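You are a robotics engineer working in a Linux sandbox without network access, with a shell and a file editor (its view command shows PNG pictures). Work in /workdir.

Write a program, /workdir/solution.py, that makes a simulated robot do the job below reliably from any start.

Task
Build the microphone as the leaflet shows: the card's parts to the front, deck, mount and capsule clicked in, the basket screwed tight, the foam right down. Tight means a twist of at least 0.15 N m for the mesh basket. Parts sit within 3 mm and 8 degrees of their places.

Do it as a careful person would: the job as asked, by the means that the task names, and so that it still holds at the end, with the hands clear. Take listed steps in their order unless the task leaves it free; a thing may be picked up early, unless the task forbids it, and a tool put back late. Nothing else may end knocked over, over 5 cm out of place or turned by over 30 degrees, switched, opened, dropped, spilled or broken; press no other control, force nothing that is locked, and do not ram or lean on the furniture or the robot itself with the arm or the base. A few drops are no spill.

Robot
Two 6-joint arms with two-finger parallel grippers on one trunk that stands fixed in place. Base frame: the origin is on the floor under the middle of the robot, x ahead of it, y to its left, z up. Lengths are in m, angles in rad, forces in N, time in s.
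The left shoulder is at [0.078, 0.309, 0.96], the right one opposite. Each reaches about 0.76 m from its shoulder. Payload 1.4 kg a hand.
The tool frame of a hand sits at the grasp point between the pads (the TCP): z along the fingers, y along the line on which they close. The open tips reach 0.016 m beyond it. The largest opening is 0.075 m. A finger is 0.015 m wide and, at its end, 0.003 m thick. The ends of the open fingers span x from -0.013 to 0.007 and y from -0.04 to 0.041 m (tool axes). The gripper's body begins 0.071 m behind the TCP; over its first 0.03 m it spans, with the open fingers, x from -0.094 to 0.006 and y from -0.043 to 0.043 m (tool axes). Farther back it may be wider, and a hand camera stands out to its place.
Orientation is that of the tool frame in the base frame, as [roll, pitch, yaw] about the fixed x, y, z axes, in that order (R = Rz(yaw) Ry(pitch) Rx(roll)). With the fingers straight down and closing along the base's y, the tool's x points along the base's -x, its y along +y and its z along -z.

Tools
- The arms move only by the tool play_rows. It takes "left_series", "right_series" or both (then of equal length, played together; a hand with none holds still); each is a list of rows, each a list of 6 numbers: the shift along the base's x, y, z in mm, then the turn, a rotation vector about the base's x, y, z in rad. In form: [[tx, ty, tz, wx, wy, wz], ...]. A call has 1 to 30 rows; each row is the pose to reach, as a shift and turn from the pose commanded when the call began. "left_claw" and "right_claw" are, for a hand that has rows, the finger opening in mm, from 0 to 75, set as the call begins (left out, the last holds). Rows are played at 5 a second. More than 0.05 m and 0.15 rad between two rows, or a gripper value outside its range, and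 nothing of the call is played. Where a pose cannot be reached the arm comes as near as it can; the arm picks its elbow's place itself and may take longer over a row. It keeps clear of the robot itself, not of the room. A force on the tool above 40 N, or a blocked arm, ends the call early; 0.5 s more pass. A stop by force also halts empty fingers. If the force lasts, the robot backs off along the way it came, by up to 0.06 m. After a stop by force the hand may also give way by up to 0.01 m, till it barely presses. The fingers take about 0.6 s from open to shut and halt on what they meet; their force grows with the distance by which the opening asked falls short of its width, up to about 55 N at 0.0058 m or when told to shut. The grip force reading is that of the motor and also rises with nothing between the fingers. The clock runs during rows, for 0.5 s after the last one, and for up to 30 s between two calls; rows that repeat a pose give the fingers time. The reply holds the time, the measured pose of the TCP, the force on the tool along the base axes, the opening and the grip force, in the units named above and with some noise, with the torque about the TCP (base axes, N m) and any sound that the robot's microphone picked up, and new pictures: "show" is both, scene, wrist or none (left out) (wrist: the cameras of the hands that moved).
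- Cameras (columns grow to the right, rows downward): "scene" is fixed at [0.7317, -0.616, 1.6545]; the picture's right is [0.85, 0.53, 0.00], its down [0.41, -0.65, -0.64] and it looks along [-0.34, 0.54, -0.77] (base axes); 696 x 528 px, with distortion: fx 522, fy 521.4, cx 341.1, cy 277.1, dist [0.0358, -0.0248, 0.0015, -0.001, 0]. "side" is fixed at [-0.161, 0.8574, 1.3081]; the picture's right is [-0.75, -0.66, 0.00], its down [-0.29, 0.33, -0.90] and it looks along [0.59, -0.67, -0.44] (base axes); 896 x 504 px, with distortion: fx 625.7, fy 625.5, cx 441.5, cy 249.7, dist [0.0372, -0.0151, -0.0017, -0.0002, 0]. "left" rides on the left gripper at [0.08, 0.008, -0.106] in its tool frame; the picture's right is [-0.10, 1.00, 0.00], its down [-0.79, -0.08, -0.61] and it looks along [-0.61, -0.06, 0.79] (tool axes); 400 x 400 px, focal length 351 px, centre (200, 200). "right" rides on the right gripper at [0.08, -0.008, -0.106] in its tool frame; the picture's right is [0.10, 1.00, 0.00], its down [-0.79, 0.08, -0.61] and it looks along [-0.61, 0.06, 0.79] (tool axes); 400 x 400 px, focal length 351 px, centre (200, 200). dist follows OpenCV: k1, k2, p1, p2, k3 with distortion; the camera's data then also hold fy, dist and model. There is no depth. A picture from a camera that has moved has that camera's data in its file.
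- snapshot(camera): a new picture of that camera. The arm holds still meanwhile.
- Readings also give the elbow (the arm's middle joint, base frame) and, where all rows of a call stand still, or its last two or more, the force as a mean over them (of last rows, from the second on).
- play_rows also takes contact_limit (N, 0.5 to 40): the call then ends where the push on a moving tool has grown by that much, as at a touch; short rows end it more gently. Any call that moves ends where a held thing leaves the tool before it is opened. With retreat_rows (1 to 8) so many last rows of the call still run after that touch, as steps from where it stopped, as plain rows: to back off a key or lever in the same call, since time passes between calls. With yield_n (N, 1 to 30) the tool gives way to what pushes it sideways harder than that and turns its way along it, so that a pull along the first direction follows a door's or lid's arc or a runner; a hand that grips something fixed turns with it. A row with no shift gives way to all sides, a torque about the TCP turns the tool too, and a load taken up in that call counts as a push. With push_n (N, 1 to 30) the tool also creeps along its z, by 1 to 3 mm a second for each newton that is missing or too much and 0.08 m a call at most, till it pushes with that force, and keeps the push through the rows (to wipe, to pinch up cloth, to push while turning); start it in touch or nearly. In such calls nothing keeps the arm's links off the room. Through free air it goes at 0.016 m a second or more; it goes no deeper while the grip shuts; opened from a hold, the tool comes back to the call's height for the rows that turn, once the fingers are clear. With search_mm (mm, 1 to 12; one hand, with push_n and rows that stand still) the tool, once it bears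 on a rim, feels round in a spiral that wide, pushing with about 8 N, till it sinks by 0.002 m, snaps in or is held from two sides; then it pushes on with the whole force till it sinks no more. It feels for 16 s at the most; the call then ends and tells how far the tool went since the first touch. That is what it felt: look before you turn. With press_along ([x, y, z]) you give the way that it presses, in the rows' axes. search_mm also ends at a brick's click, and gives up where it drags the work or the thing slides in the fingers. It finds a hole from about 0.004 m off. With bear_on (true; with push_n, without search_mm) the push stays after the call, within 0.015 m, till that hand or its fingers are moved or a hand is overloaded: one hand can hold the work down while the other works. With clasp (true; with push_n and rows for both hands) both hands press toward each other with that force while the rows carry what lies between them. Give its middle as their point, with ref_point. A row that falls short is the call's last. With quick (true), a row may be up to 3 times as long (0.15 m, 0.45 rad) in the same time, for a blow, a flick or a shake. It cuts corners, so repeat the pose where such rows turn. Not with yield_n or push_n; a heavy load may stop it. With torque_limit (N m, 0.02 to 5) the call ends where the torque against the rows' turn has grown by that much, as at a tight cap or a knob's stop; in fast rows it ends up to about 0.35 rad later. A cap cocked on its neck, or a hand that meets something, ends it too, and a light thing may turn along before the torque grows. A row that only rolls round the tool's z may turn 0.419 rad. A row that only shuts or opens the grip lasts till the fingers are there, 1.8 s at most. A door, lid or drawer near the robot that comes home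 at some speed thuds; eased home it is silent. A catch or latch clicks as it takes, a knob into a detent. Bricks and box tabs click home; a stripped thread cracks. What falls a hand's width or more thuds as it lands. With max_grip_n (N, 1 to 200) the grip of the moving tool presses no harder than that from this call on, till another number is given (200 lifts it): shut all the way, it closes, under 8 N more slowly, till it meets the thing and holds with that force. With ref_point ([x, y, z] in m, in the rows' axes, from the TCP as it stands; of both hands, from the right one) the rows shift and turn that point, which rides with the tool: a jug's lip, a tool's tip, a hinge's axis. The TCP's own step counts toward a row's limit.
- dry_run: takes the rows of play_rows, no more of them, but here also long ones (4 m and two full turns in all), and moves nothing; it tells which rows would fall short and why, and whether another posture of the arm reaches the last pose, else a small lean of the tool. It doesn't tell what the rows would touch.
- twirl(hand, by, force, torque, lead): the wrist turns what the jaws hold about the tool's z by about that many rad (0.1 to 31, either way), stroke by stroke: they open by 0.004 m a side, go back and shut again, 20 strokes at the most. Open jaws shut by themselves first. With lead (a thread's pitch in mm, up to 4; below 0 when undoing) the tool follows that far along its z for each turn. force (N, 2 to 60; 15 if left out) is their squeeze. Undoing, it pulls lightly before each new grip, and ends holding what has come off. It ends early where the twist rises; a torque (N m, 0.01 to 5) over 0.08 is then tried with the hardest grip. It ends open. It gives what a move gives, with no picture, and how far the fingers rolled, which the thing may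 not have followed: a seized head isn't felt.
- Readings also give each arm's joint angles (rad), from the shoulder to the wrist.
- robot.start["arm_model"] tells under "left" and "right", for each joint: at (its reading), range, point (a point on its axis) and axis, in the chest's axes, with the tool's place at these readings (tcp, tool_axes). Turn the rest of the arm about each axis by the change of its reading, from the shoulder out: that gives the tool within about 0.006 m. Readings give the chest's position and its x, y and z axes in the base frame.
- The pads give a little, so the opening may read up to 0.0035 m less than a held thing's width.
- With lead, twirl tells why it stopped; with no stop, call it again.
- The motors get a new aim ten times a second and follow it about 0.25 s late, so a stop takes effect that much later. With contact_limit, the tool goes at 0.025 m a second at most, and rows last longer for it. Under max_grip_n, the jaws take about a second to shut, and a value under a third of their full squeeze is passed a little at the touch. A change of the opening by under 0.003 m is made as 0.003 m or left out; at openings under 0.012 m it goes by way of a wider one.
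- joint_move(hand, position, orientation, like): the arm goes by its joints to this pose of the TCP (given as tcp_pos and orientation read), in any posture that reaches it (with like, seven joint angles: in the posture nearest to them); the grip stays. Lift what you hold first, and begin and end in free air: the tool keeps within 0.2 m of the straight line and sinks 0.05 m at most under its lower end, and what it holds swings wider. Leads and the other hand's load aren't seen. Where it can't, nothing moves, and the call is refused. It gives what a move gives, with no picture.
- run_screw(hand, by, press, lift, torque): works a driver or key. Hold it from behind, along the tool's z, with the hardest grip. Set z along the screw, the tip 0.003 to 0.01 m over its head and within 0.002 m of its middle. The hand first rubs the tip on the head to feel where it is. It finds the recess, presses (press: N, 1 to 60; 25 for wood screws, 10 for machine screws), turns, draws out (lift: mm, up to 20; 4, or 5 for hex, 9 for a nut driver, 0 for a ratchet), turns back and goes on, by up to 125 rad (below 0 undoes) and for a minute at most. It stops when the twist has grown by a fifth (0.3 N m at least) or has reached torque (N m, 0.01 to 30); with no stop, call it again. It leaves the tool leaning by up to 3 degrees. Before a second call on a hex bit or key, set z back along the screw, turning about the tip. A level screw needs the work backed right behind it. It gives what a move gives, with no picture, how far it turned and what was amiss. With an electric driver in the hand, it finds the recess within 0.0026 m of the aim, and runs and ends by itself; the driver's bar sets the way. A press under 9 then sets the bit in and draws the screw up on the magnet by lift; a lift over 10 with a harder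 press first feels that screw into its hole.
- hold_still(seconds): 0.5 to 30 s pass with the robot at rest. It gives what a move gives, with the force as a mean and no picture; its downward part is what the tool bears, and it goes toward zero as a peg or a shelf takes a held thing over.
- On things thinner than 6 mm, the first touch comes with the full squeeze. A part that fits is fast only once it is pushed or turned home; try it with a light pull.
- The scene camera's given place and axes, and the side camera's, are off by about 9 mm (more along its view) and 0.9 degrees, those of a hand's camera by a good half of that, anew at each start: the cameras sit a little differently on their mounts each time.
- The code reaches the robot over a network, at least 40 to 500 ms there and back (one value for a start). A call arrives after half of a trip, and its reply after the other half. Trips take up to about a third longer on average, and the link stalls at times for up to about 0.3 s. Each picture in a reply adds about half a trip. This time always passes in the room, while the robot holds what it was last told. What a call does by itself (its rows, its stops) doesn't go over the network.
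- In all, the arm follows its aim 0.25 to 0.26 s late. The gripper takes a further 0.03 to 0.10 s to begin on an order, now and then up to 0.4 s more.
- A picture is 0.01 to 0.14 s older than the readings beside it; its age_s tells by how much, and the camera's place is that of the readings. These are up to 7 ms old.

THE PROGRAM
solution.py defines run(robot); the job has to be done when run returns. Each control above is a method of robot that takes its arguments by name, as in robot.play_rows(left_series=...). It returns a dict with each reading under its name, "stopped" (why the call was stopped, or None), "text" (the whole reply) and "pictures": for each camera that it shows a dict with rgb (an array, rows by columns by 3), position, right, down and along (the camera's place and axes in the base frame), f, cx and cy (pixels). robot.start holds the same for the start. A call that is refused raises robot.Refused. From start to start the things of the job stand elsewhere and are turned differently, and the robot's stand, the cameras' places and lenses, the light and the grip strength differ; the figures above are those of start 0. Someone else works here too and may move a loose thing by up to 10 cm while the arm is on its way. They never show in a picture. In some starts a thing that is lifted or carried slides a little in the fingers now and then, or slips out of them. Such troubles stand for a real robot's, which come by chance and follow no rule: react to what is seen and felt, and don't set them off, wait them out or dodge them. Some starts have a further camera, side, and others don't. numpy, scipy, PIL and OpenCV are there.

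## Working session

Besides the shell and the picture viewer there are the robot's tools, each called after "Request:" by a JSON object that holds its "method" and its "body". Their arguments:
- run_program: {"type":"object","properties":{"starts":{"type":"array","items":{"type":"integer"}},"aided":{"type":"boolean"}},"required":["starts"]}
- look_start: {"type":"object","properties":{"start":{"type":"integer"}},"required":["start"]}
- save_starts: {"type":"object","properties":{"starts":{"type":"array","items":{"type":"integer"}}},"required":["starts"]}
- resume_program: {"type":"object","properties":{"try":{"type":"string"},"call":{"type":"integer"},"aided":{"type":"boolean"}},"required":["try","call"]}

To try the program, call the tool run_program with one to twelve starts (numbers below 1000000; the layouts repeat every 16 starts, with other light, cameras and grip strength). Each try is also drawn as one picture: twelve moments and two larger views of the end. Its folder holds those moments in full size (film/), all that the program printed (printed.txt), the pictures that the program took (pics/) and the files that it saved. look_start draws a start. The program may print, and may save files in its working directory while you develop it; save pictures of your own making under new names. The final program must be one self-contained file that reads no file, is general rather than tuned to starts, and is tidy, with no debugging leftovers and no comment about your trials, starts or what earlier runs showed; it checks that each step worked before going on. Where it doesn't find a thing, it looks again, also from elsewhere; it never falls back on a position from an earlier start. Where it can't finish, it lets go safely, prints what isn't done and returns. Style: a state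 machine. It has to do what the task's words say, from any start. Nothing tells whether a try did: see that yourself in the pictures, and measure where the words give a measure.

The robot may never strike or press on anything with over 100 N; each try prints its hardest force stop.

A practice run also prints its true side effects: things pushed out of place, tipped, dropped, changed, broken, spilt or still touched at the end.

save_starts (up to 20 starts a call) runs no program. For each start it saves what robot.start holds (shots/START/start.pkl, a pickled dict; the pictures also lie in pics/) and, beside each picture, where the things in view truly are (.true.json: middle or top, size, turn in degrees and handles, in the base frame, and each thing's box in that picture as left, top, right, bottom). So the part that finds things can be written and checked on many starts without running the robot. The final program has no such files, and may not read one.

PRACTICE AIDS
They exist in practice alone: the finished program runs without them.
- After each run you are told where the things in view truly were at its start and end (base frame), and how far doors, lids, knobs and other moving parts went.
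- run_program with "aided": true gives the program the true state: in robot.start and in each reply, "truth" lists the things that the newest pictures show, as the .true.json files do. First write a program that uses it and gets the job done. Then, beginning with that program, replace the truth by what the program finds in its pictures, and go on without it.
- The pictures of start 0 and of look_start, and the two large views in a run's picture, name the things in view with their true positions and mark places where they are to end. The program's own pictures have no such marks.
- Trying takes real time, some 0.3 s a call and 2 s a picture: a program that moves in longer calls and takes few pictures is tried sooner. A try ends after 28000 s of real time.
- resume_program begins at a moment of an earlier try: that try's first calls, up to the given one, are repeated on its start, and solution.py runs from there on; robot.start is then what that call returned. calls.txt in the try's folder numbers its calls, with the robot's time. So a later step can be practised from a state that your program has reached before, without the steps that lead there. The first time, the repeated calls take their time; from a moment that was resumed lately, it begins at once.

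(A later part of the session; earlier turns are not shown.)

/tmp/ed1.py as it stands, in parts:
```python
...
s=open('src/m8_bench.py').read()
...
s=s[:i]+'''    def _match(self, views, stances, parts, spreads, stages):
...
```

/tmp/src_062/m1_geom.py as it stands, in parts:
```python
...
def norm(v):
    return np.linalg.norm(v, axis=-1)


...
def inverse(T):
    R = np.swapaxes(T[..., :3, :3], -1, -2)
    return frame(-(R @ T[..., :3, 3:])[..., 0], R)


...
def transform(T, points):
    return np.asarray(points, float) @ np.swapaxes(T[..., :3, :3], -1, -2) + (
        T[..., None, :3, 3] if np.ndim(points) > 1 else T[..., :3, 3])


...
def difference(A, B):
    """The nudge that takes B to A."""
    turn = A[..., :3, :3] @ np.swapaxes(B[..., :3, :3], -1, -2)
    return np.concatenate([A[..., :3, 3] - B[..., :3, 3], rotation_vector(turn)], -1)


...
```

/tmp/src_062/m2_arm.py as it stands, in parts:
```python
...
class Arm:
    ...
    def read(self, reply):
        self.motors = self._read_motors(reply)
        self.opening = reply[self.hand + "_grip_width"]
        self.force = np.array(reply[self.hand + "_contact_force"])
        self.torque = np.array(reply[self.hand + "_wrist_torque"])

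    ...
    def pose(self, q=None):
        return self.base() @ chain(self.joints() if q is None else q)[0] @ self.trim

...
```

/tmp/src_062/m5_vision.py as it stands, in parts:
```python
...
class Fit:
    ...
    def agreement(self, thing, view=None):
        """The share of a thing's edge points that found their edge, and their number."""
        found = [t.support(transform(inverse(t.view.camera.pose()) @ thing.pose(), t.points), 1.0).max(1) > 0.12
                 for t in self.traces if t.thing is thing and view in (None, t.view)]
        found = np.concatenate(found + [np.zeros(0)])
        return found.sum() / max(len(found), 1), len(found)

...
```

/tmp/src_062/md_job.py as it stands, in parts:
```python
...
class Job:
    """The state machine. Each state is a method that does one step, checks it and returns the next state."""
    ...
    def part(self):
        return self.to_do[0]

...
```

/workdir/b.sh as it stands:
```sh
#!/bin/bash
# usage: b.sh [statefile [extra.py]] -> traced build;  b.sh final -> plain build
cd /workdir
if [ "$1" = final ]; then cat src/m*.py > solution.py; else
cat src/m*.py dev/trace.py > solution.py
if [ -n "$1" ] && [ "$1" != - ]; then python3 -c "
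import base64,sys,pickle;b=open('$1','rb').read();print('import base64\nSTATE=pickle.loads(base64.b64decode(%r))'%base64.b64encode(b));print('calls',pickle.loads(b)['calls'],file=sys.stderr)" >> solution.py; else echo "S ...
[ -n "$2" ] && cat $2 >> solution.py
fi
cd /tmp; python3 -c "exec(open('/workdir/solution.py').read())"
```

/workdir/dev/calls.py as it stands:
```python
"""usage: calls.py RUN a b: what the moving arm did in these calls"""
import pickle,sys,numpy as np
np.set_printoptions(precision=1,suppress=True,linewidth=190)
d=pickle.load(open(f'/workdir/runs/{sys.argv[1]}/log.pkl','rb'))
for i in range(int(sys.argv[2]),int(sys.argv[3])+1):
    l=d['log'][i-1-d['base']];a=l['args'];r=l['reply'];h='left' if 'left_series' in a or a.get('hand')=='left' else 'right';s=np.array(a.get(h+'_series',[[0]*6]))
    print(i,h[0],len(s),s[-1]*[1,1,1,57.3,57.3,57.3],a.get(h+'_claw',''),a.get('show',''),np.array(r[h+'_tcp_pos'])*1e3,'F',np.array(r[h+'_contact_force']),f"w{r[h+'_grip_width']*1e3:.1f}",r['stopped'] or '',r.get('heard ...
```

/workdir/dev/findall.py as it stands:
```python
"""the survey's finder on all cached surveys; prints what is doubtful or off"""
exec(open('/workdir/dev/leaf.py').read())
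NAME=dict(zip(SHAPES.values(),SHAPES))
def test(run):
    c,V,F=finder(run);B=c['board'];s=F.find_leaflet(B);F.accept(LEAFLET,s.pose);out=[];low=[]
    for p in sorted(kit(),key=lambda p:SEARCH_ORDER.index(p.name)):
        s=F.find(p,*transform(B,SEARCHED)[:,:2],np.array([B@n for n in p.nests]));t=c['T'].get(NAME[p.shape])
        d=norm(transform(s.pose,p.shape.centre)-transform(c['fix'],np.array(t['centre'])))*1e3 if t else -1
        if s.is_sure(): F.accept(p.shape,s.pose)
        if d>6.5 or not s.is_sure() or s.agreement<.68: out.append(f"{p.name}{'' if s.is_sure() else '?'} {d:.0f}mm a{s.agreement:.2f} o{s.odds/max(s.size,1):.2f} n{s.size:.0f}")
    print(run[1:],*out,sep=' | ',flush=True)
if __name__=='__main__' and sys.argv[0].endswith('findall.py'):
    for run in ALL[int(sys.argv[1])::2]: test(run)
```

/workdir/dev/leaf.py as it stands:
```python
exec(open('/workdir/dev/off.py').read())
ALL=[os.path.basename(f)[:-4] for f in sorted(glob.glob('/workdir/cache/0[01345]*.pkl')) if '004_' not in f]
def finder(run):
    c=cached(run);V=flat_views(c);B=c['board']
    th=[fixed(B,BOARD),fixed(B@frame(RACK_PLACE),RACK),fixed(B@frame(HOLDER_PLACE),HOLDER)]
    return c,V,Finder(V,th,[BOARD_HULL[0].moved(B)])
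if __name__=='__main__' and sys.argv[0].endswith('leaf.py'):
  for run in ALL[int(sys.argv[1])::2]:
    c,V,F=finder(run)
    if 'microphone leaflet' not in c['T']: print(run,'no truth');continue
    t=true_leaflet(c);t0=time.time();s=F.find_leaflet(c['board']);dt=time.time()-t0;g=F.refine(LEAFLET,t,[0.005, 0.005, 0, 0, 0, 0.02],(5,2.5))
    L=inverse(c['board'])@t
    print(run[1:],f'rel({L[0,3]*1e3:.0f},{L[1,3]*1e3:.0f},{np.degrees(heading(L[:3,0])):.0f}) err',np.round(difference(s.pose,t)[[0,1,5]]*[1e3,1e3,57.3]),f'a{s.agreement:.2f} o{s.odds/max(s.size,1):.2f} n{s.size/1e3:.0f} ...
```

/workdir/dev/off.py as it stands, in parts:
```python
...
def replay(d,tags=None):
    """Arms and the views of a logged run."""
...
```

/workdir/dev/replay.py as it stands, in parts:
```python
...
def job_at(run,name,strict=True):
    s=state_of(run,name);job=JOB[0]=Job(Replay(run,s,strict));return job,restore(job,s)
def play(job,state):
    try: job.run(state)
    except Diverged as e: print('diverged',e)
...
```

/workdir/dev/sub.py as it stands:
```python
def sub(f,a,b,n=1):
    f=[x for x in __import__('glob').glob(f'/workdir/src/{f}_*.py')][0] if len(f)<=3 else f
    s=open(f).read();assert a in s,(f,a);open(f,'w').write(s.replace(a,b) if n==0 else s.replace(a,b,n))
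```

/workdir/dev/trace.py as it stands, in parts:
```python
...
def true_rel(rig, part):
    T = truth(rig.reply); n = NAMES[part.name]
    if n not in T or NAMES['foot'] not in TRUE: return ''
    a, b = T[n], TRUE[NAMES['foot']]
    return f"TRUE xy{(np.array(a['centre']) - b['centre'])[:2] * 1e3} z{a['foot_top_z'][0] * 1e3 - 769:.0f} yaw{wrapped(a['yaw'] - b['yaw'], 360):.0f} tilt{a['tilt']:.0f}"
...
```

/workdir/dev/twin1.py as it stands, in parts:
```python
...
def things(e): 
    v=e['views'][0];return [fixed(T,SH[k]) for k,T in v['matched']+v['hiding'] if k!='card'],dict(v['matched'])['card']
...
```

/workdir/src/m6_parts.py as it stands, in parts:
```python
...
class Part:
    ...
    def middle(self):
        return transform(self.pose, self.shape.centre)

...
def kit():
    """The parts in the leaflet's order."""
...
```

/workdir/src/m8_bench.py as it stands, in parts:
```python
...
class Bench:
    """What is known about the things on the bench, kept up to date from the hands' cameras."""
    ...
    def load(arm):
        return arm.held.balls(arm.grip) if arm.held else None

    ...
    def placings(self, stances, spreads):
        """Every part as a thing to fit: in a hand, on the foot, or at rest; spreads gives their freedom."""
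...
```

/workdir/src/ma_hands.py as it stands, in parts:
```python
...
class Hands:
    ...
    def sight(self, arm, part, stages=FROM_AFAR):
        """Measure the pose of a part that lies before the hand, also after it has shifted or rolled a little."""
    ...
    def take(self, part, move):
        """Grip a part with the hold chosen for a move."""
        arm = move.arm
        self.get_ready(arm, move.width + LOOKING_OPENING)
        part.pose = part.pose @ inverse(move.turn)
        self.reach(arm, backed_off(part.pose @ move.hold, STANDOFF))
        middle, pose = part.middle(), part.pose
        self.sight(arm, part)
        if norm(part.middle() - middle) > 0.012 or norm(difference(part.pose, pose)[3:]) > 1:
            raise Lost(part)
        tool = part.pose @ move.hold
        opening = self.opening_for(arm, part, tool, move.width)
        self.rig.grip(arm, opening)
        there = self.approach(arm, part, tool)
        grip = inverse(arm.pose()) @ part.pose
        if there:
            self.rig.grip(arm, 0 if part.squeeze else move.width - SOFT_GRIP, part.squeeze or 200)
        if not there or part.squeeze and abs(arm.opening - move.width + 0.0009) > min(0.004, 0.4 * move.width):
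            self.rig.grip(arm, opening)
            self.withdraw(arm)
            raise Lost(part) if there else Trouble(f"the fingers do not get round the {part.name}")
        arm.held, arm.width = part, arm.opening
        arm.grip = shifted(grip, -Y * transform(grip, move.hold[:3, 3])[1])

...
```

```bash
cd /workdir && cat > /tmp/e.py <<'E'
exec(open('dev/sub.py').read())
sub('ma','''        middle, pose = part.middle(), part.pose
        self.sight(arm, part)
        if norm(part.middle() - middle) > 0.012 or norm(difference(part.pose, pose)[3:]) > 1:
''','''        middle, across = part.middle(), part.pose[:3, 0]
        self.sight(arm, part)
        if norm(part.middle() - middle) > 0.012 or part.pose[:3, 0] @ across < 0:
''')
E
python3 /tmp/e.py; cat > dev/x_card.py <<'E'

_np = Job.next_part
def _stop_after_card(self):
    if self.part.name == 'card': raise Stop
    return _np(self)
Job.next_part = _stop_after_card
E
./b.sh runs/062_start110/c0066_choose.state dev/x_card.py
export OMP_NUM_THREADS=1; nohup python3 dev/findall.py 0 > /tmp/fa0.txt 2>&1 &
```

```text
calls 66
```

Request:
{"method": "resume_program", "body": {"try": "062_start110", "call": 66, "aided": true}}

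```text
start 110: the program ran to its end; ended at 761 s after 235 calls; force stops 0; side effects: none; picture: runs/063_start110/film.png
truly, at the start (base frame, m): microphone foot middle [0.376, -0.085, 0.833], turned 110.0 degrees; circuit card middle [0.351, 0.038, 0.787], turned 129.0 degrees; body tube middle [0.454, 0.033, 0.809], turned -91.0 degrees; foam hood middle [0.339, -0.35, 0.801], turned 80.0 degrees; capsule deck middle [0.451, 0.118, 0.78], turned -91.0 degrees; capsule mount middle [0.366, 0.12, 0.783], turned -91.0 degrees; microphone capsule middle [0.359, -0.23, 0.794], turned -91.0 degrees; mesh basket middle [0.45, -0.212, 0.792], turned 111.0 degrees; microphone leaflet middle [0.416, 0.537, 0.893], turned -95.0 degrees; microphone kit board middle [0.407, -0.101, 0.779], turned -91.0 degrees; cassette deck dub button middle [0.595, -0.125, 0.826], slid to -0.0 (shut 0.0, open 0.002); cassette deck stop button middle [0.595, -0.085, 0.826], slid to -0.0 (shut 0.0, open 0.002); cassette deck input knob middle [0.61, -0.195, 0.831], turned to 162.0 degrees (shut 0.0, open 270.0); red test lead first plug middle [0.57, 0.466, 0.766], turned 180.0 degrees; cassette deck forward button middle [0.595, -0.045, 0.826], slid to -0.0 (shut 0.0, open 0.002); cassette deck play button middle [0.595, -0.005, 0.826], slid to -0.0 (shut 0.0, open 0.002)
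truly, at the end (base frame, m): microphone foot middle [0.372, -0.072, 0.833], turned 89.0 degrees; circuit card middle [0.378, -0.072, 0.856], turned 89.0 degrees; body tube middle [0.456, 0.03, 0.809], turned -89.0 degrees; foam hood middle [0.339, -0.35, 0.801], turned 80.0 degrees; capsule deck middle [0.451, 0.118, 0.78], turned -91.0 degrees; capsule mount middle [0.366, 0.12, 0.783], turned -91.0 degrees; microphone capsule middle [0.359, -0.23, 0.794], turned -91.0 degrees; mesh basket middle [0.45, -0.212, 0.792], turned 111.0 degrees; microphone kit board middle [0.407, -0.101, 0.779], turned -91.0 degrees; microphone leaflet middle [0.416, 0.537, 0.893], turned -95.0 degrees; cassette deck stop button middle [0.595, -0.085, 0.826], slid to -0.0 (shut 0.0, open 0.002); cassette deck forward button middle [0.595, -0.045, 0.826], slid to -0.0 (shut 0.0, open 0.002); cassette deck dub button middle [0.595, -0.125, 0.826], slid to -0.0 (shut 0.0, open 0.002); cassette deck play button middle [0.595, -0.005, 0.826], slid to -0.0 (shut 0.0, open 0.002); cassette deck rewind button middle [0.595, 0.035, 0.826], slid to -0.0 (shut 0.0, open 0.002); cassette deck input knob middle [0.61, -0.195, 0.831], turned to 162.0 degrees (shut 0.0, open 270.0)
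truly, parts that move: cassette deck dub button slides from 0 (shut) to 2 (open) mm: -0 at the start, -0 to -0 on the way, -0 at the end; cassette deck stop button slides from 0 (shut) to 2 (open) mm: -0 at the start, -0 to -0 on the way, -0 at the end; cassette deck input knob turns from 0 (shut) to 270 (open) degrees: 162 at the start, 162 to 162 on the way, 162 at the end; cassette deck forward button slides from 0 (shut) to 2 (open) mm: -0 at the start, -0 to -0 on the way, -0 at the end; cassette deck play button slides from 0 (shut) to 2 (open) mm: -0 at the start, -0 to -0 on the way, -0 at the end; cable tester test button slides from 0 (shut) to 2 (open) mm: -0 at the start, -0 to -0 on the way, -0 at the end; disc writer write button slides from 0 (shut) to 2 (open) mm: -0 at the start, -0 to -0 on the way, -0 at the end; adapter drawer slides from 0 (shut) to 336 (open) mm: 0 at the start, 0 to 0 on the way, 0 at the end
take: the fingers do not get round the card
check: the card is not where it was expected
```

```bash
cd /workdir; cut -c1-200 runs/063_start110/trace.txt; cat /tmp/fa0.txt
```

```text
66 CHOOSE card t187
66   move right cost14.1 w32 lean100 through=False goal=(array([ 426.7, -291.4,  787.2]), array([ 0. , -9.7, -2.4]))
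66 TAKE card t187
69   ex T card 100/82/72 d[ 0.2 -0.2 -0.1 -0.   0.  -0.4] 
86 TROUBLE the fingers do not get round the card
86 RECOVER card t222
89 LOCATE card t231
102   find card agr0.69 odds1.48 n9261 at[345.   37.9 786.9] up[6.1 4.9 6.1] err[-6.  -0.1 -0.1]
102 CHOOSE card t273
102   move left cost17.9 w32 lean60 through=False goal=(array([ 369.8, -180.6,  787.2]), array([-9.7,  0. , -2.4]))
102 TAKE card t273
107   ex T card 98/86/134 d[ 0.3  0.1 -0.2  0.1 -0.1 -0.2] 
124   taken w30.9/32.0 dev[0.  0.3 0.3]
126 SET_DOWN card t325
129   ex  card 99/92/126 d[-0.6 -0.1 -0.3  0.3  0.1  0.2] 
136   ex T card 96/89/146 d[ 1.   0.8 -0.  -0.   0.1  0. ] 
136 CHOOSE card t352
136   move left cost10.2 w32 lean80 through=False goal=None
136 TAKE card t352
140   ex T card 97/92/130 d[ 0.1  0.2 -0.  -0.   0.  -0.1] 
150   taken w31.3/32.0 dev[-0.  -0.5 -0.1]
151 INSERT card t384
155   ex  card 93/85/236 89/91/463 d[-0.1  0.8  0.1  0.6 -0.4  1.1] off[ 3.9  1.1 91.3][-0.7 -0.5 -0.4] TRUE xy[ 4. -5.] z147 yaw0 tilt1
160   ex  card 91/85/222 80/85/510 d[-0.1 -0.1  0.1  0.6 -0.7 -0. ] off[-0.7 -0.3 78.4][-0.4  0.4 -0.2] TRUE xy[ 6. -9.] z134 yaw0 tilt1
161     sink 68 h72.0
162     press 3 h72.4
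163     press 6 h72.5
165     sink 78 h75.2
171   ex  card 93/83/229 82/85/516 d[ 0.1 -0.  -0.3 -0.4  0.6 -0. ] off[ 0.1  0.4 77.7][0.2 0.5 0.4] TRUE xy[ 5. -8.] z133 yaw0 tilt1
174   ex  card 90/84/230 83/86/499 d[-0.1 -0.1  0.2  0.5 -0.5 -0. ] off[-0.2 -0.2 78.5][-0.4  0.6 -0.4] TRUE xy[ 6. -8.] z134 yaw0 tilt1
175     sink 68 h71.6
176     lower 57 h71.2
179 CHECK card t447
184   ex T card 38/20/60 87/92/563 d[ -4.9   3.8 -55.7   2.7   3.1  -0.6] off[ 0.1  0.7 16.5][ 1.5 -0.1  0.9] TRUE xy[40. 35.] z-9 yaw40 tilt129
184 TROUBLE the card is not where it was expected
184 RECOVER card t468
186 LOCATE card t473
199   find card agr0.75 odds1.93 n4644 at[405.9 -37.2 786.2] up[ 6.   4.9 -6.3] err[-6.1 -0.2  0.2]
199 CHOOSE card t515
199   move left cost47.9 w32 lean100 through=False goal=(array([374.2,  79.4, 787.2]), array([-9.7,  0. , -2.4]))
199 TAKE card t515
204   ex T card 90/91/99 d[-0.5 -0.7 -0.4 -0.  -0.  -0.4] 
219   taken w31.3/32.0 dev[ 0.  -0.8  0.5]
221 SET_DOWN card t569
224   ex  card 90/83/109 d[-0.4 -0.1  0.7 -0.3  0.4  0. ] 
230 MOVED body tube [ 1. -2.  0.]
232   ex T card 73/90/135 d[-0.2 -1.  -0.3  0.   0.1  0.1] 
232 CHOOSE card t599
232   move right cost12.6 w32 lean80 through=False goal=(array([ 472. , -296. ,  787.2]), array([-4.9, -8.4, -2.4]))
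232 TAKE card t599
239   ex T card 99/60/140 d[ 0.1 -0.  -0.1  0.   0.   0. ] 
246   taken w31.3/32.0 dev[-0.  -0.4  0.3]
247 SET_DOWN card t640
250   ex  card 98/88/120 d[ 0.5 -0.  -0.5 -0.2  0.1 -0.1] 
258   ex T card 98/82/145 d[-0.1  0.5 -0.3 -0.   0.   0.1] 
258 CHOOSE card t666
258   move right cost8.6 w32 lean70 through=False goal=None
258 TAKE card t666
262   ex T card 96/92/128 d[-0.1 -0.1 -0.   0.   0.  -0. ] 
273   taken w31.3/32.0 dev[ 0.  -0.5  0.6]
274 INSERT card t699
279   ex  card 91/71/190 93/80/450 d[-1.1  0.1  0.2 -0.  -0.7 -0. ] off[ 0.5  2.6 85. ][-0.4  0.1 -0.2] TRUE xy[3. 0.] z139 yaw0 tilt0
290   ex  card 91/73/194 93/82/475 d[-0.  -0.   0.  -0.2 -0.1 -0.2] off[ 0.6 -0.1 77.9][-0.1 -0.6  0.2] TRUE xy[6. 0.] z131 yaw0 tilt1
291     sink 68 h70.7
294     lower 57 h57.7
297 CHECK card t748
301   ex T card 61/67/41 95/91/515 d[  0.1  -0.3 -57.3  -0.   -0.3  -0.1] off[-0.3 -0.5  0.4][-0.5 -0.2 -0.5] TRUE xy[6. 0.] z54 yaw0 tilt0
09_start0
09_start2
09_start4
09_start6
10_start24
10_start26
10_start28
10_start30
30_start2
30_start4
38_start2
38_start4
43_start0
43_start6
44_start33
44_start39_34 | basket 7mm a0.72 o1.35 n26752
44_start46
44_start5
51_start78 | card 1mm a0.66 o1.96 n7105
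51_start81
51_start83
52_start89
52_start93 | foam? 3mm a0.37 o1.74 n30204
52_start97 | mount? 147mm a0.43 o0.63 n1384
```

```bash
cd /workdir && python3 -c "
import cv2,numpy as np
ims=[cv2.imread(f'runs/063_start110/ex{n:04d}.jpg') for n in (155,174)]
cv2.imwrite('/tmp/a.png',np.vstack([cv2.resize(i,None,fx=.85,fy=.85,interpolation=cv2.INTER_AREA) for i in ims]))"
```

```text
(no output)
```

View /tmp/a.png

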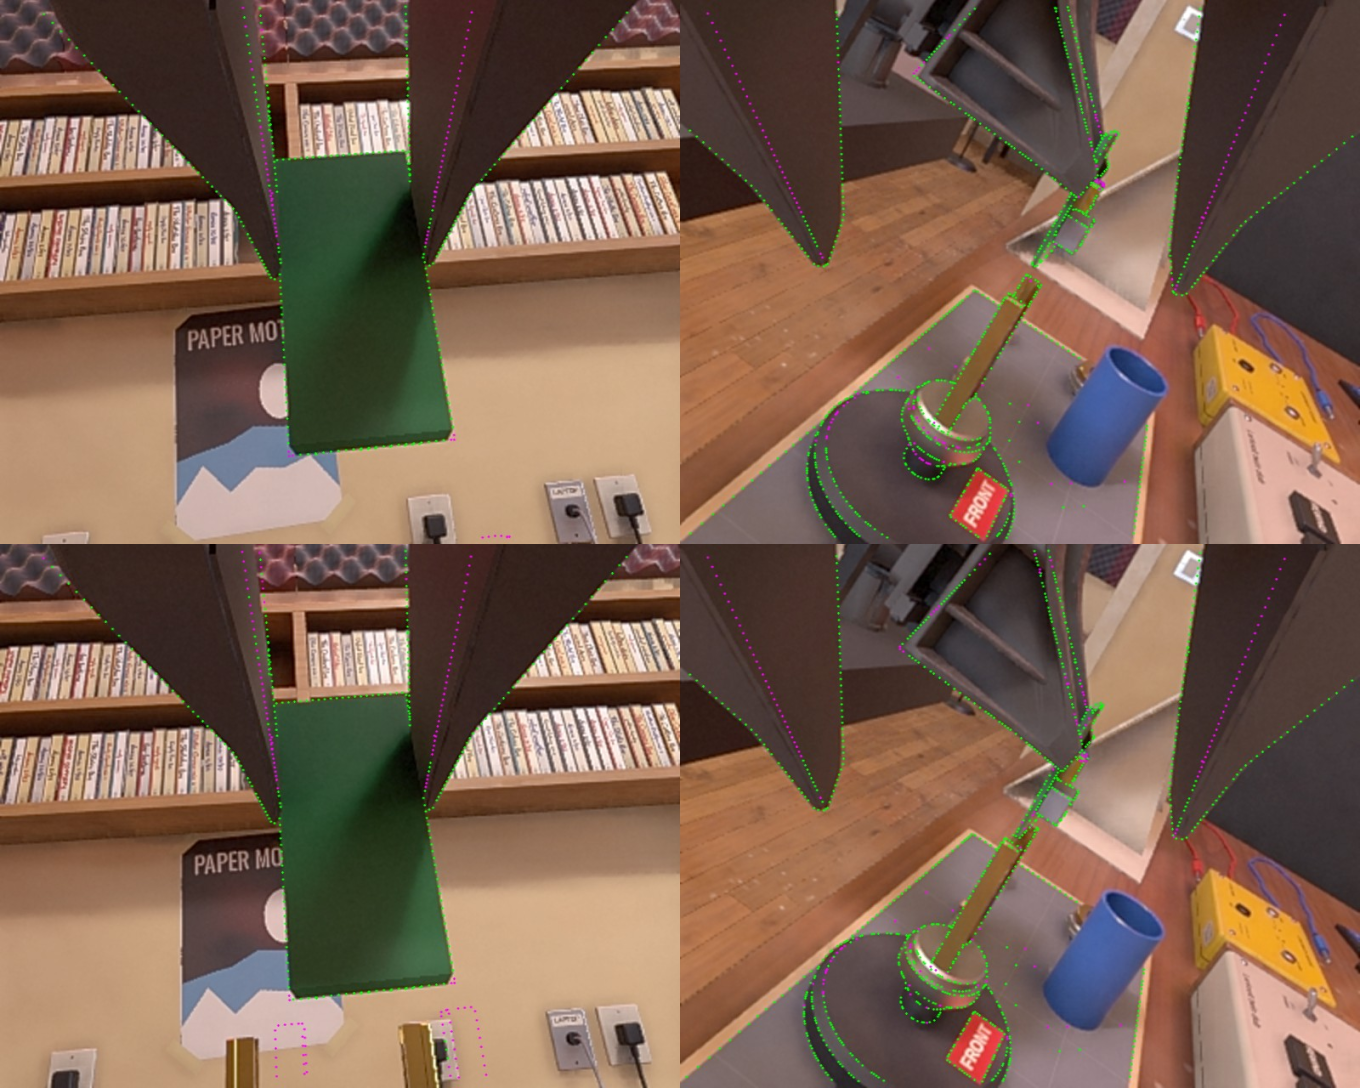

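```bash
cd /workdir && sed -n 200,347p src/m5_vision.py; grep -n "ARM_ERROR" src/m1_geom.py src/m2_arm.py; grep -n "def bent_joints" -B2 -A14 src/m*.py
```

```text
    strength = change / (norm(high + low) / 2 + 0.5)
    weights = strength ** 2 / (strength ** 2 + 0.05 ** 2) * view.shows(line, 1) * worth[:, None]
    for side, shift in zip(sides, (-2, 2)):
        weights = weights * (0.05 + 0.95 * view.likeness(side, line + across[:, None] * shift, shape is not BOARD))
    places, weights = strongest_peaks(change, offsets, weights, 4)
    return Traces(view, thing, points[keep], across, places + (pixels * across).sum(1)[:, None], weights)


def trace_grid(view, board, scene, number, reach):
    """Match the faint lines that are printed on the mat."""
    lengthwise = [(i * MAT_GRID[0], y, 0, 0, 1, 0) for i in (-1, 0, 1) for y in (np.arange(-10, 10) + 0.5) * MAT_GRID[1] / 2]
    crosswise = [(x, j * MAT_GRID[1], 0, 1, 0, 0) for j in range(-5, 6) for x in (np.arange(-4, 4) + 0.5) * MAT_GRID[0] / 2]
    points, tangents = np.hsplit(np.array(lengthwise + crosswise), 2)
    pose = scene[number][1]
    local = transform(pose, points)
    pixels, along, across = image_directions(view, local, tangents @ pose[:3, :3].T)
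    keep = view.shows(pixels, 12) & (local[:, 2] > 0.03) & (local[:, 2] < 0.45)
    keep[keep] = cast(view.rays(pixels[keep]), scene)[1] == number
    if keep.sum() < 3:
        return None
    pixels, along, across = pixels[keep], along[keep], across[keep]
    offsets = np.arange(-reach - 3, reach + 3.1, 0.5)
    line = pixels[:, None] + across[:, None] * offsets[:, None]
    light = np.array([read_pixels(view.image, line + along[:, None] * t).mean(2) for t in range(-8, 9)])
    even = (light.max((0, 2)) < 1.35 * light.min((0, 2))) & (view.likeness(np.ones(len(line), int), line).min(1) > 0.4)
    profile = np.log(light.mean(0) + 1e-3)
    ridge = profile[:, 4:-4] - np.maximum(profile[:, :-8], profile[:, 8:])
    weights = np.clip(ridge / 0.02, 0, 1) ** 2 * even[:, None]
    places, weights = strongest_peaks(profile[:, 4:-4], offsets[4:-4], weights, 2)
    return Traces(view, board, points[keep], across, places + (pixels * across).sum(1)[:, None], weights)


def trace_rim(view, board, scene, number, reach):
    """Match the mat's outline by where its colour ends, which works from far off."""
    corners = np.array([(-1, -1, 0), (-1, 1, 0), (1, 1, 0), (1, -1, 0), (-1, -1, 0)]) * np.r_[MAT_HALF, 0]
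    sides = [(np.linspace(a, b, 32)[1:-1], np.tile(unit(b - a), (30, 1))) for a, b in zip(corners, corners[1:])]
    points, tangents = map(np.vstack, zip(*sides))
    pose = scene[number][1]
    local = transform(pose, points)
    pixels, _, across = image_directions(view, local, tangents @ pose[:3, :3].T)
    across *= np.sign(((view.project(transform(pose, points * 0.99)) - pixels) * across).sum(1))[:, None]
    offsets = np.linspace(-reach, reach, 61)
    line = pixels[:, None] + across[:, None] * offsets[:, None]
    mat, table, wood = (view.likeness(np.full(len(line), MATERIALS.index(name)), line) for name in ("mat", "table", "wood"))
    outside = np.cumsum((np.maximum(table, wood) - mat) * view.shows(line, 1) * (local[:, 2:] > 0.05), 1)
    contrast = np.minimum(outside, outside - outside[:, -1:])
    places, weights = strongest_peaks(outside, offsets + reach / 60, np.clip(contrast / 4, 0, 1) ** 2, 1)
    return Traces(view, board, points, across, places + (pixels * across).sum(1)[:, None], weights)


def scene_in(view, things):
    to_camera = inverse(view.camera.pose())
    return [(thing.shape, to_camera @ thing.pose()) for thing in things]


class Fit:
    """Adjusts unknowns until the edges of things lie on the edges in the pictures.

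    sights lists (view, things to match, things that only hide); stages lists how far to look, in pixels.
    """

    def __init__(self, sights, unknowns, stages):
        self.unknowns = list(dict.fromkeys(unknowns))
        ends = np.cumsum([len(u.mean) for u in self.unknowns])
        self.columns = {u: slice(end - len(u.mean), end) for u, end in zip(self.unknowns, ends)}
        self.z = np.concatenate([np.linalg.solve(u.root, u.value - u.mean) for u in self.unknowns])
        for reach in stages:
            self.traces = []
            for view, matched, hiding in sights:
                scene = scene_in(view, [*matched, *hiding])
                for number, thing in enumerate(matched):
                    tracer = trace_rim if thing.shape is BOARD and reach > 20 else trace_edges
                    self.traces.append(tracer(view, thing, scene, number, reach))
                    if thing.shape is BOARD and reach < 7:
                        self.traces.append(trace_grid(view, thing, scene, number, reach))
            self.traces = [t for t in self.traces if t is not None]
            for width in np.maximum(reach * np.array([0.5, 0.35, 0.25, 0.2]), 0.6):
                self._improve(width)

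    def equations(self, width):
        """For each trace: its points' weights and errors, and how the errors change with the points and the unknowns."""
        linear = {}
        for trace in self.traces:
            for item in (trace.view.camera, trace.thing):
                if item not in linear:
                    linear[item] = item.linearised(self.columns, len(self.z))
            (camera, camera_twists), (pose, twists) = linear[trace.view.camera], linear[trace.thing]
            points = transform(pose, trace.points)
            local = transform(inverse(camera), points)
            support = trace.support(local, width)
            total = support.sum(1) + 1e-9
            error = (support * trace.errors(local)).sum(1) / total
            weight = total / (total + 0.15) / (3 * width ** 2)
            weight /= 1 + weight.sum() * width ** 2 / 60
            slope = np.c_[trace.across, -(trace.across * local[:, :2]).sum(1) / local[:, 2]]
            slope = slope * (trace.view.focal / local[:, 2:]) @ camera[:3, :3].T
            yield weight, error, slope, np.c_[slope, np.cross(points, slope)] @ (twists - camera_twists)

    def _improve(self, width):
        self.information, pull = np.eye(len(self.z)), self.z.copy()
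        for weight, error, _, rows in self.equations(width):
            self.information += rows.T @ (rows * weight[:, None])
            pull += rows.T @ (weight * error)
        self.z -= np.linalg.solve(self.information, pull)
        self.apply()

    def apply(self):
        for unknown, columns in self.columns.items():
            unknown.value = unknown.mean + unknown.root @ self.z[columns]

    def agreement(self, thing, view=None):
        """The share of a thing's edge points that found their edge, and their number."""
        found = [t.support(transform(inverse(t.view.camera.pose()) @ thing.pose(), t.points), 1.0).max(1) > 0.12
                 for t in self.traces if t.thing is thing and view in (None, t.view)]
        found = np.concatenate(found + [np.zeros(0)])
        return found.sum() / max(len(found), 1), len(found)

    def learn(self, *unknowns):
        """Let the result be the new belief about these unknowns."""
        covariance = np.linalg.inv(self.information)
        for unknown in unknowns:
            columns = self.columns[unknown]
            unknown.mean = unknown.value.copy()
            unknown.root = unknown.root @ np.linalg.cholesky(covariance[columns, columns])


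def find_board(views):
    """A rough pose of the mat, from the ground that has its colour."""
    xs, ys = np.arange(0.15, 0.8, 0.005), np.arange(-0.7, 0.6, 0.005)
    x, y = grid(xs, ys)
    votes = np.zeros(len(x))
    for view in views:
        local = transform(inverse(view.camera.pose()), np.c_[x, y, np.full(len(x), MAT)])
        pixels = view.project(local)
        seen = np.nonzero(view.shows(pixels) & (local[:, 2] > 0.05) & (local[:, 2] < 0.8))[0]
        seen = seen[cast(view.rays(pixels[seen]), scene_in(view, view.fingers))[1] < 0]
        mat, table = (view.likeness(np.full(len(seen), MATERIALS.index(name)), pixels[seen, None])[:, 0]
                      for name in ("mat", "table"))
        votes[seen] += 1.0 * (mat > 0.6) - (table > 0.6) - 0.1
    votes = np.float32(votes.reshape(len(xs), len(ys)))
    best = []
    for yaw in np.radians(np.arange(-12, 13, 2)):
        a, b = grid(np.arange(-36, 37) * 0.005, np.arange(-64, 65) * 0.005)
        inside = (np.abs(np.c_[a, b] @ about(Z, yaw)[:2, :2]) < MAT_HALF).all(1)
        score = cv2.filter2D(votes, -1, np.float32(inside.reshape(73, 129)), borderType=cv2.BORDER_CONSTANT)
        best.append((score.max(), yaw, score.argmax()))
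    _, yaw, k = max(best)
    return frame((x[k], y[k], MAT), about(Z, yaw))
src/m2_arm.py:14:ARM_ERROR_MEAN = np.r_[np.zeros(10), -0.008, np.zeros(7), 0.028, 0.0, 0.125, 0.15, 0.15]
src/m2_arm.py:15:ARM_ERROR_SPREAD = np.r_[0.02, 0.02, 0.02, 0.045, 0.035, 0.035, [0.006] * 3, 0.006, 0.01, 0.002,
src/m2_arm.py:56:        self.errors = Unknown(ARM_ERROR_SPREAD, ARM_ERROR_MEAN)
src/m2_arm.py-41-
src/m2_arm.py-42-
src/m2_arm.py:43:def bent_joints(motors, errors):
src/m2_arm.py-44-    """True joint angles for motor angles, given the arm's errors."""
src/m2_arm.py-45-    tool, places, axes = chain(motors)
src/m2_arm.py-46-    levers = transform(tool, HAND_MASS_CENTRE)[..., None, :] - places
src/m2_arm.py-47-    load = (axes * np.cross(levers, -Z)).sum(-1)
src/m2_arm.py-48-    return motors + errors[..., :6] + load * np.insert(errors[..., 18:], 0, 0, -1)
src/m2_arm.py-49-
src/m2_arm.py-50-
src/m2_arm.py-51-class Arm:
src/m2_arm.py-52-    """One arm: its readings, its last command and the calibration that links them to the room."""
src/m2_arm.py-53-
src/m2_arm.py-54-    def __init__(self, hand, reply):
src/m2_arm.py-55-        self.hand = hand
src/m2_arm.py-56-        self.errors = Unknown(ARM_ERROR_SPREAD, ARM_ERROR_MEAN)
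src/m2_arm.py-57-        self.trim = np.eye(4)
```

```bash
cd /workdir && cat > dev/viserr.py <<'E'
"""true minus measured place of the held part against the foot, at the last look of each insertion"""
import glob,pickle,sys,os
for _f in sorted(glob.glob('/workdir/src/m*.py')): exec(compile(open(_f).read(),_f,'exec'))
NAMES={'foot':'microphone foot','card':'circuit card','tube':'body tube','deck':'capsule deck','mount':'capsule mount','capsule':'microphone capsule','basket':'mesh basket','foam':'foam hood'}
P={p.name:p for p in kit()};R=collections.defaultdict(list)
for f in sorted(glob.glob('/workdir/runs/*/ex.pkl')):
    run=f.split('/')[-2]
    if run<sys.argv[1]: continue
    try: E=pickle.load(open(f,'rb'))
    except Exception: continue
    foot=None
    for k,e in enumerate(E):
        foot=e['true'].get('microphone foot',foot)
        if len(e['views'])<2 or NAMES[e['part']] not in e['true'] or foot is None: continue
        nxt=E[k+1] if k+1<len(E) else None
        M=dict(e['views'][0]['matched'])
        if 'foot' not in M: continue
        m=transform(M[e['part']],P[e['part']].shape.centre)-M['foot'][:3,3]
        t=np.array(e['true'][NAMES[e['part']]]['centre'])-foot['centre']
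        err=M['foot'][:2,:2].T@(t-m)[:2]*1e3
        R[e['part']].append((norm(err),run,e['call'],e['views'][0]['hand'],err.round(1).tolist(),bool(nxt and len(nxt['views'])==2),k>0 and len(E[k-1]['views'])==2))
for n,L in R.items():
    for first in (True,False):
        K=sorted([l for l in L if l[6]!=first],reverse=True);a=np.array([l[0] for l in K])
        print(n,'hover' if first else 'align',len(K),np.percentile(a,[50,90,97]).round(1),[l[1][1:]+f':{l[2]}{l[3][0]}{l[4]}' for l in K[:7] if l[0]>2.4])
E
python3 dev/viserr.py 048
```

```text
card hover 40 [0.5 1.4 6.1] ['63_start110:155l[-8.2, 0.0]', '62_start110:113r[0.7, 6.2]', '62_start110:107r[0.1, 5.5]']
card align 66 [0.7 1.3 7.6] ['63_start110:160l[-8.0, -0.4]', '63_start110:171l[-7.9, 0.4]', '63_start110:174l[-7.6, -0.2]', '62_start110:120r[-0.3, 5.9]', '62_start110:127r[-0.0, 4.9]', '62_start110:136r[-0.8, 3.3]']
tube hover 37 [0.8 1.2 1.4] []
tube align 157 [0.6 1.2 1.4] ['62_start111:139l[1.2, -2.5]', '62_start111:131l[0.9, -2.4]']
deck hover 36 [0.6 1.3 1.4] []
deck align 73 [0.6 1.1 1.4] []
mount hover 36 [0.6 1.2 1.4] []
mount align 59 [0.7 1.2 1.4] []
capsule hover 36 [0.7 1.4 1.6] []
capsule align 57 [0.8 1.3 1.5] []
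basket hover 42 [1.3 2.5 3.2] ['48_start65:396r[1.2, 3.3]', '48_start76:477l[-0.8, 3.2]', '62_start112:403l[0.3, 2.7]', '48_start77:313r[1.8, 1.7]', '48_start65:476r[1.3, 2.1]', '52_start89:396r[1.8, 1.7]']
basket align 179 [1.1 3.  3.5] ['48_start65:651r[4.0, 1.2]', '48_start65:428r[2.4, 2.9]', '48_start65:443r[2.9, 2.3]', '48_start65:640r[3.4, 1.4]', '48_start65:465r[2.5, 2.7]', '48_start65:435r[2.3, 2.7]', '48_start65:655r[3.4, 0.9]']
foam hover 35 [1.6 2.7 3.4] ['52_start89:715r[-0.7, 4.0]', '51_start83:766r[-2.2, -2.6]', '62_start112:681r[1.3, 2.6]', '51_start80:633r[2.4, 1.6]']
foam align 71 [1.8 2.8 3.1] ['52_start89:719r[-0.4, 3.7]', '48_start73:589r[-0.5, 3.2]', '48_start73:593r[-0.5, 3.1]', '62_start112:685r[1.8, 2.5]', '51_start80:643r[2.2, 2.1]', '53_start108:963r[2.2, 2.0]', '48_start73:591r[-0.7, 2.8]']
```

```bash
cd /workdir && cat > dev/t50.py <<'E'
exec(open('/workdir/dev/replay.py').read())
job,state=job_at('063_start110','0151')
b=job.bench;_m=Bench._match
def off(things):
    return (inverse(things[b.foot].pose())@things[b.parts[1]].pose())[:3,3]*1e3
def m(self,views,stances,parts,spreads,stages):
    if len(views)==2:
        U=[s.unknowns for s in stances.values()];keep=[[u.value.copy() for u in us] for us in U]
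        def reset():
            for us,ks in zip(U,keep):
                for u,k in zip(us,ks): u.value=k.copy()
        print('call',BASE[0]+len(LOG),'prior',off(self.placings(stances,spreads)),true_rel(self.rig,parts[0]))
        for st in ((7,4,2.5),(14,7,4,2.5),(25,14,7,4,2.5),(40,25,14,7,4,2.5),(40,40,25,14,7,4,2.5)):
            r,fit,th=_m(self,views,stances,parts,spreads,st)
            print('   ',st,off(th),[np.round(fit.agreement(th[p],v),2).tolist() for p in parts for v in views],'z',round(fit.z@fit.z),{u is stances[a].unknowns[0] and a.hand:np.round(fit.z[c]@fit.z[c]) for u,c in fit.columns.items() for a in stances if u is stances[a].unknowns[0]});reset()
    return _m(self,views,stances,parts,spreads,stages)
Bench._match=m
play(job,state)
E
OMP_NUM_THREADS=1 python3 dev/t50.py 2>&1 | cut -c1-220 | head -40
```

```text
diverged 153
```

```bash
cd /workdir && sed -i "s/job_at('063_start110','0151')/job_at('063_start110','0151',False)/" dev/t50.py; OMP_NUM_THREADS=1 python3 dev/t50.py 2>&1 | cut -c1-220 | head -40; sed -n 86,92p runs/063_start110/calls.txt | cut -c1-100; python3 dev/calls.py 063_start110 150 161 | cut -c1-200
```

```text
call 155 prior [ -2.8  -0.6 146.1] TRUE xy[ 4. -5.] z147 yaw0 tilt1
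    (7, 4, 2.5) [  4.1   1.1 145.3] [[0.94, 109.0], [0.91, 128.0], [0.0, 10.0], [0.9, 454.0]] z 7 {'left': np.float64(2.0), 'right': np.float64(2.0)}
    (14, 7, 4, 2.5) [  3.9   1.1 145.3] [[0.94, 109.0], [0.91, 127.0], [0.0, 7.0], [0.9, 456.0]] z 7 {'left': np.float64(2.0), 'right': np.float64(2.0)}
    (25, 14, 7, 4, 2.5) [  3.9   1.1 145.3] [[0.95, 110.0], [0.91, 125.0], [0.0, 7.0], [0.9, 458.0]] z 7 {'left': np.float64(2.0), 'right': np.float64(2.0)}
    (40, 25, 14, 7, 4, 2.5) [  3.9   1.1 145.3] [[0.95, 110.0], [0.92, 124.0], [0.0, 6.0], [0.9, 457.0]] z 6 {'left': np.float64(2.0), 'right': np.float64(2.0)}
    (40, 40, 25, 14, 7, 4, 2.5) [  3.9   1.1 145.3] [[0.94, 109.0], [0.91, 127.0], [0.0, 6.0], [0.9, 459.0]] z 6 {'left': np.float64(2.0), 'right': np.float64(2.0)}
call 160 prior [ -0.7   0.2 132.9] TRUE xy[ 6. -9.] z134 yaw0 tilt1
    (7, 4, 2.5) [ -0.7  -0.3 132.4] [[0.94, 108.0], [0.89, 114.0], [0.06, 53.0], [0.89, 457.0]] z 7 {'left': np.float64(2.0), 'right': np.float64(2.0)}
    (14, 7, 4, 2.5) [ -4.6  -0.6 133.9] [[0.94, 108.0], [0.94, 118.0], [0.49, 47.0], [0.89, 448.0]] z 7 {'left': np.float64(1.0), 'right': np.float64(3.0)}
    (25, 14, 7, 4, 2.5) [ -9.3  -0.8 134.1] [[0.95, 108.0], [0.92, 122.0], [1.0, 46.0], [0.9, 460.0]] z 4 {'left': np.float64(1.0), 'right': np.float64(2.0)}
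    (40, 25, 14, 7, 4, 2.5) [ -9.3  -0.8 134.1] [[0.93, 107.0], [0.92, 122.0], [1.0, 46.0], [0.9, 459.0]] z 4 {'left': np.float64(1.0), 'right': np.float64(2.0)}
    (40, 40, 25, 14, 7, 4, 2.5) [ -9.3  -0.8 134.1] [[0.95, 109.0], [0.93, 122.0], [1.0, 46.0], [0.9, 460.0]] z 4 {'left': np.float64(1.0), 'right': np.float64(2.0)}
call 171 prior [ -0.2   0.2 132.5] TRUE xy[ 5. -8.] z133 yaw0 tilt1
    (7, 4, 2.5) [  0.1   0.4 131.7] [[0.94, 107.0], [0.91, 122.0], [0.07, 59.0], [0.91, 457.0]] z 8 {'left': np.float64(3.0), 'right': np.float64(3.0)}
    (14, 7, 4, 2.5) [ -3.7   0.2 133.1] [[0.94, 107.0], [0.93, 121.0], [0.43, 51.0], [0.92, 450.0]] z 6 {'left': np.float64(1.0), 'right': np.float64(3.0)}
    (25, 14, 7, 4, 2.5) [ -8.4  -0.1 133.4] [[0.94, 108.0], [0.89, 123.0], [1.0, 50.0], [0.9, 455.0]] z 5 {'left': np.float64(1.0), 'right': np.float64(2.0)}
    (40, 25, 14, 7, 4, 2.5) [ -8.4  -0.1 133.4] [[0.94, 108.0], [0.88, 121.0], [1.0, 50.0], [0.91, 454.0]] z 5 {'left': np.float64(1.0), 'right': np.float64(2.0)}
    (40, 40, 25, 14, 7, 4, 2.5) [ -8.4  -0.1 133.4] [[0.94, 108.0], [0.88, 121.0], [1.0, 50.0], [0.91, 455.0]] z 5 {'left': np.float64(1.0), 'right': np.float64(2.0)}
call 174 prior [ -0.5   0.  133. ] TRUE xy[ 6. -8.] z134 yaw0 tilt1
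    (7, 4, 2.5) [ -0.2  -0.2 132.5] [[0.95, 108.0], [0.85, 122.0], [0.06, 52.0], [0.92, 447.0]] z 8 {'left': np.float64(3.0), 'right': np.float64(2.0)}
    (14, 7, 4, 2.5) [ -4.4  -0.4 134.1] [[0.94, 107.0], [0.88, 124.0], [0.56, 43.0], [0.93, 444.0]] z 7 {'left': np.float64(1.0), 'right': np.float64(3.0)}
    (25, 14, 7, 4, 2.5) [ -9.   -0.6 134.3] [[0.94, 108.0], [0.91, 127.0], [1.0, 44.0], [0.91, 457.0]] z 4 {'left': np.float64(1.0), 'right': np.float64(2.0)}
    (40, 25, 14, 7, 4, 2.5) [ -9.   -0.6 134.3] [[0.95, 108.0], [0.91, 127.0], [1.0, 44.0], [0.91, 458.0]] z 4 {'left': np.float64(1.0), 'right': np.float64(2.0)}
    (40, 40, 25, 14, 7, 4, 2.5) [ -9.   -0.6 134.3] [[0.95, 108.0], [0.9, 125.0], [1.0, 44.0], [0.91, 456.0]] z 4 {'left': np.float64(1.0), 'right': np.float64(2.0)}
check: the card is not where it was expected
diverged 190
86 222.4 s play_rows
87 223.8 s play_rows
88 225.3 s play_rows
89 230.7 s play_rows
90 237.0 s play_rows
91 238.0 s play_rows
92 240.4 s joint_move
150 l 1 [0. 0. 0. 0. 0. 0.] 0.0  [ 313.9 -193.6  803.6] F [ 0.3 -0.3 -0.1] w31.3  
151 l 11 [ 0.3  1.1 40.  -0.   0.1  0. ]   [ 313.8 -191.4  841.5] F [ 0.  -0.5  0.1] w31.3  
152 l 30 [  61.8   23.3  220.  -113.6    3.3   80.4]   [ 372.8 -178.  1046.8] F [ 2.2 -9.8  1.6] w31.3  
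153 l 18 [-31.4  90.9 -92.6 -35.2   2.8  22.3]   [344.9 -81.1 978. ] F [-0.1 -3.8  1.7] w31.3  
154 r 25 [123.5 157.7 -26.8   8.5 -46.2 103.5]   [ 369.1 -221.8  971.1] F [-1.3  1.  -1.4] w74.8  
155 l 1 [0. 0. 0. 0. 0. 0.]  wrist [344.7 -80.6 977.1] F [ 0.  -1.7  1.4] w31.3  
156 l 1 [0. 0. 0. 0. 0. 0.]   [344.6 -80.8 977. ] F [-0.3 -0.7 -0.1] w31.3  
157 l 8 [  1.6  -4.2 -12.   -1.1   0.4   0.3]   [347.4 -87.2 960.9] F [ 1.8 -2.3 -1.9] w31.3  
158 l 4 [ 0.4 -0.3 -0.8  0.4  0.3 -0. ]   [345.9 -85.  964.8] F [-0.2  0.1 -0.3] w31.3  
159 l 4 [-0.   0.2  0.6 -0.3  0.1  0.1]   [346.3 -85.  964.7] F [0.3 1.2 0.4] w31.3  
160 l 1 [0. 0. 0. 0. 0. 0.]  wrist [346.3 -85.  964.7] F [-0.5  1.5 -0.5] w31.3  
161 l 10 [ -0.4  -0.1 -10.5   1.5   0.4  -0.1]   [346.2 -85.9 958.2] F [-0.6  1.2  1. ] w31.3  
```

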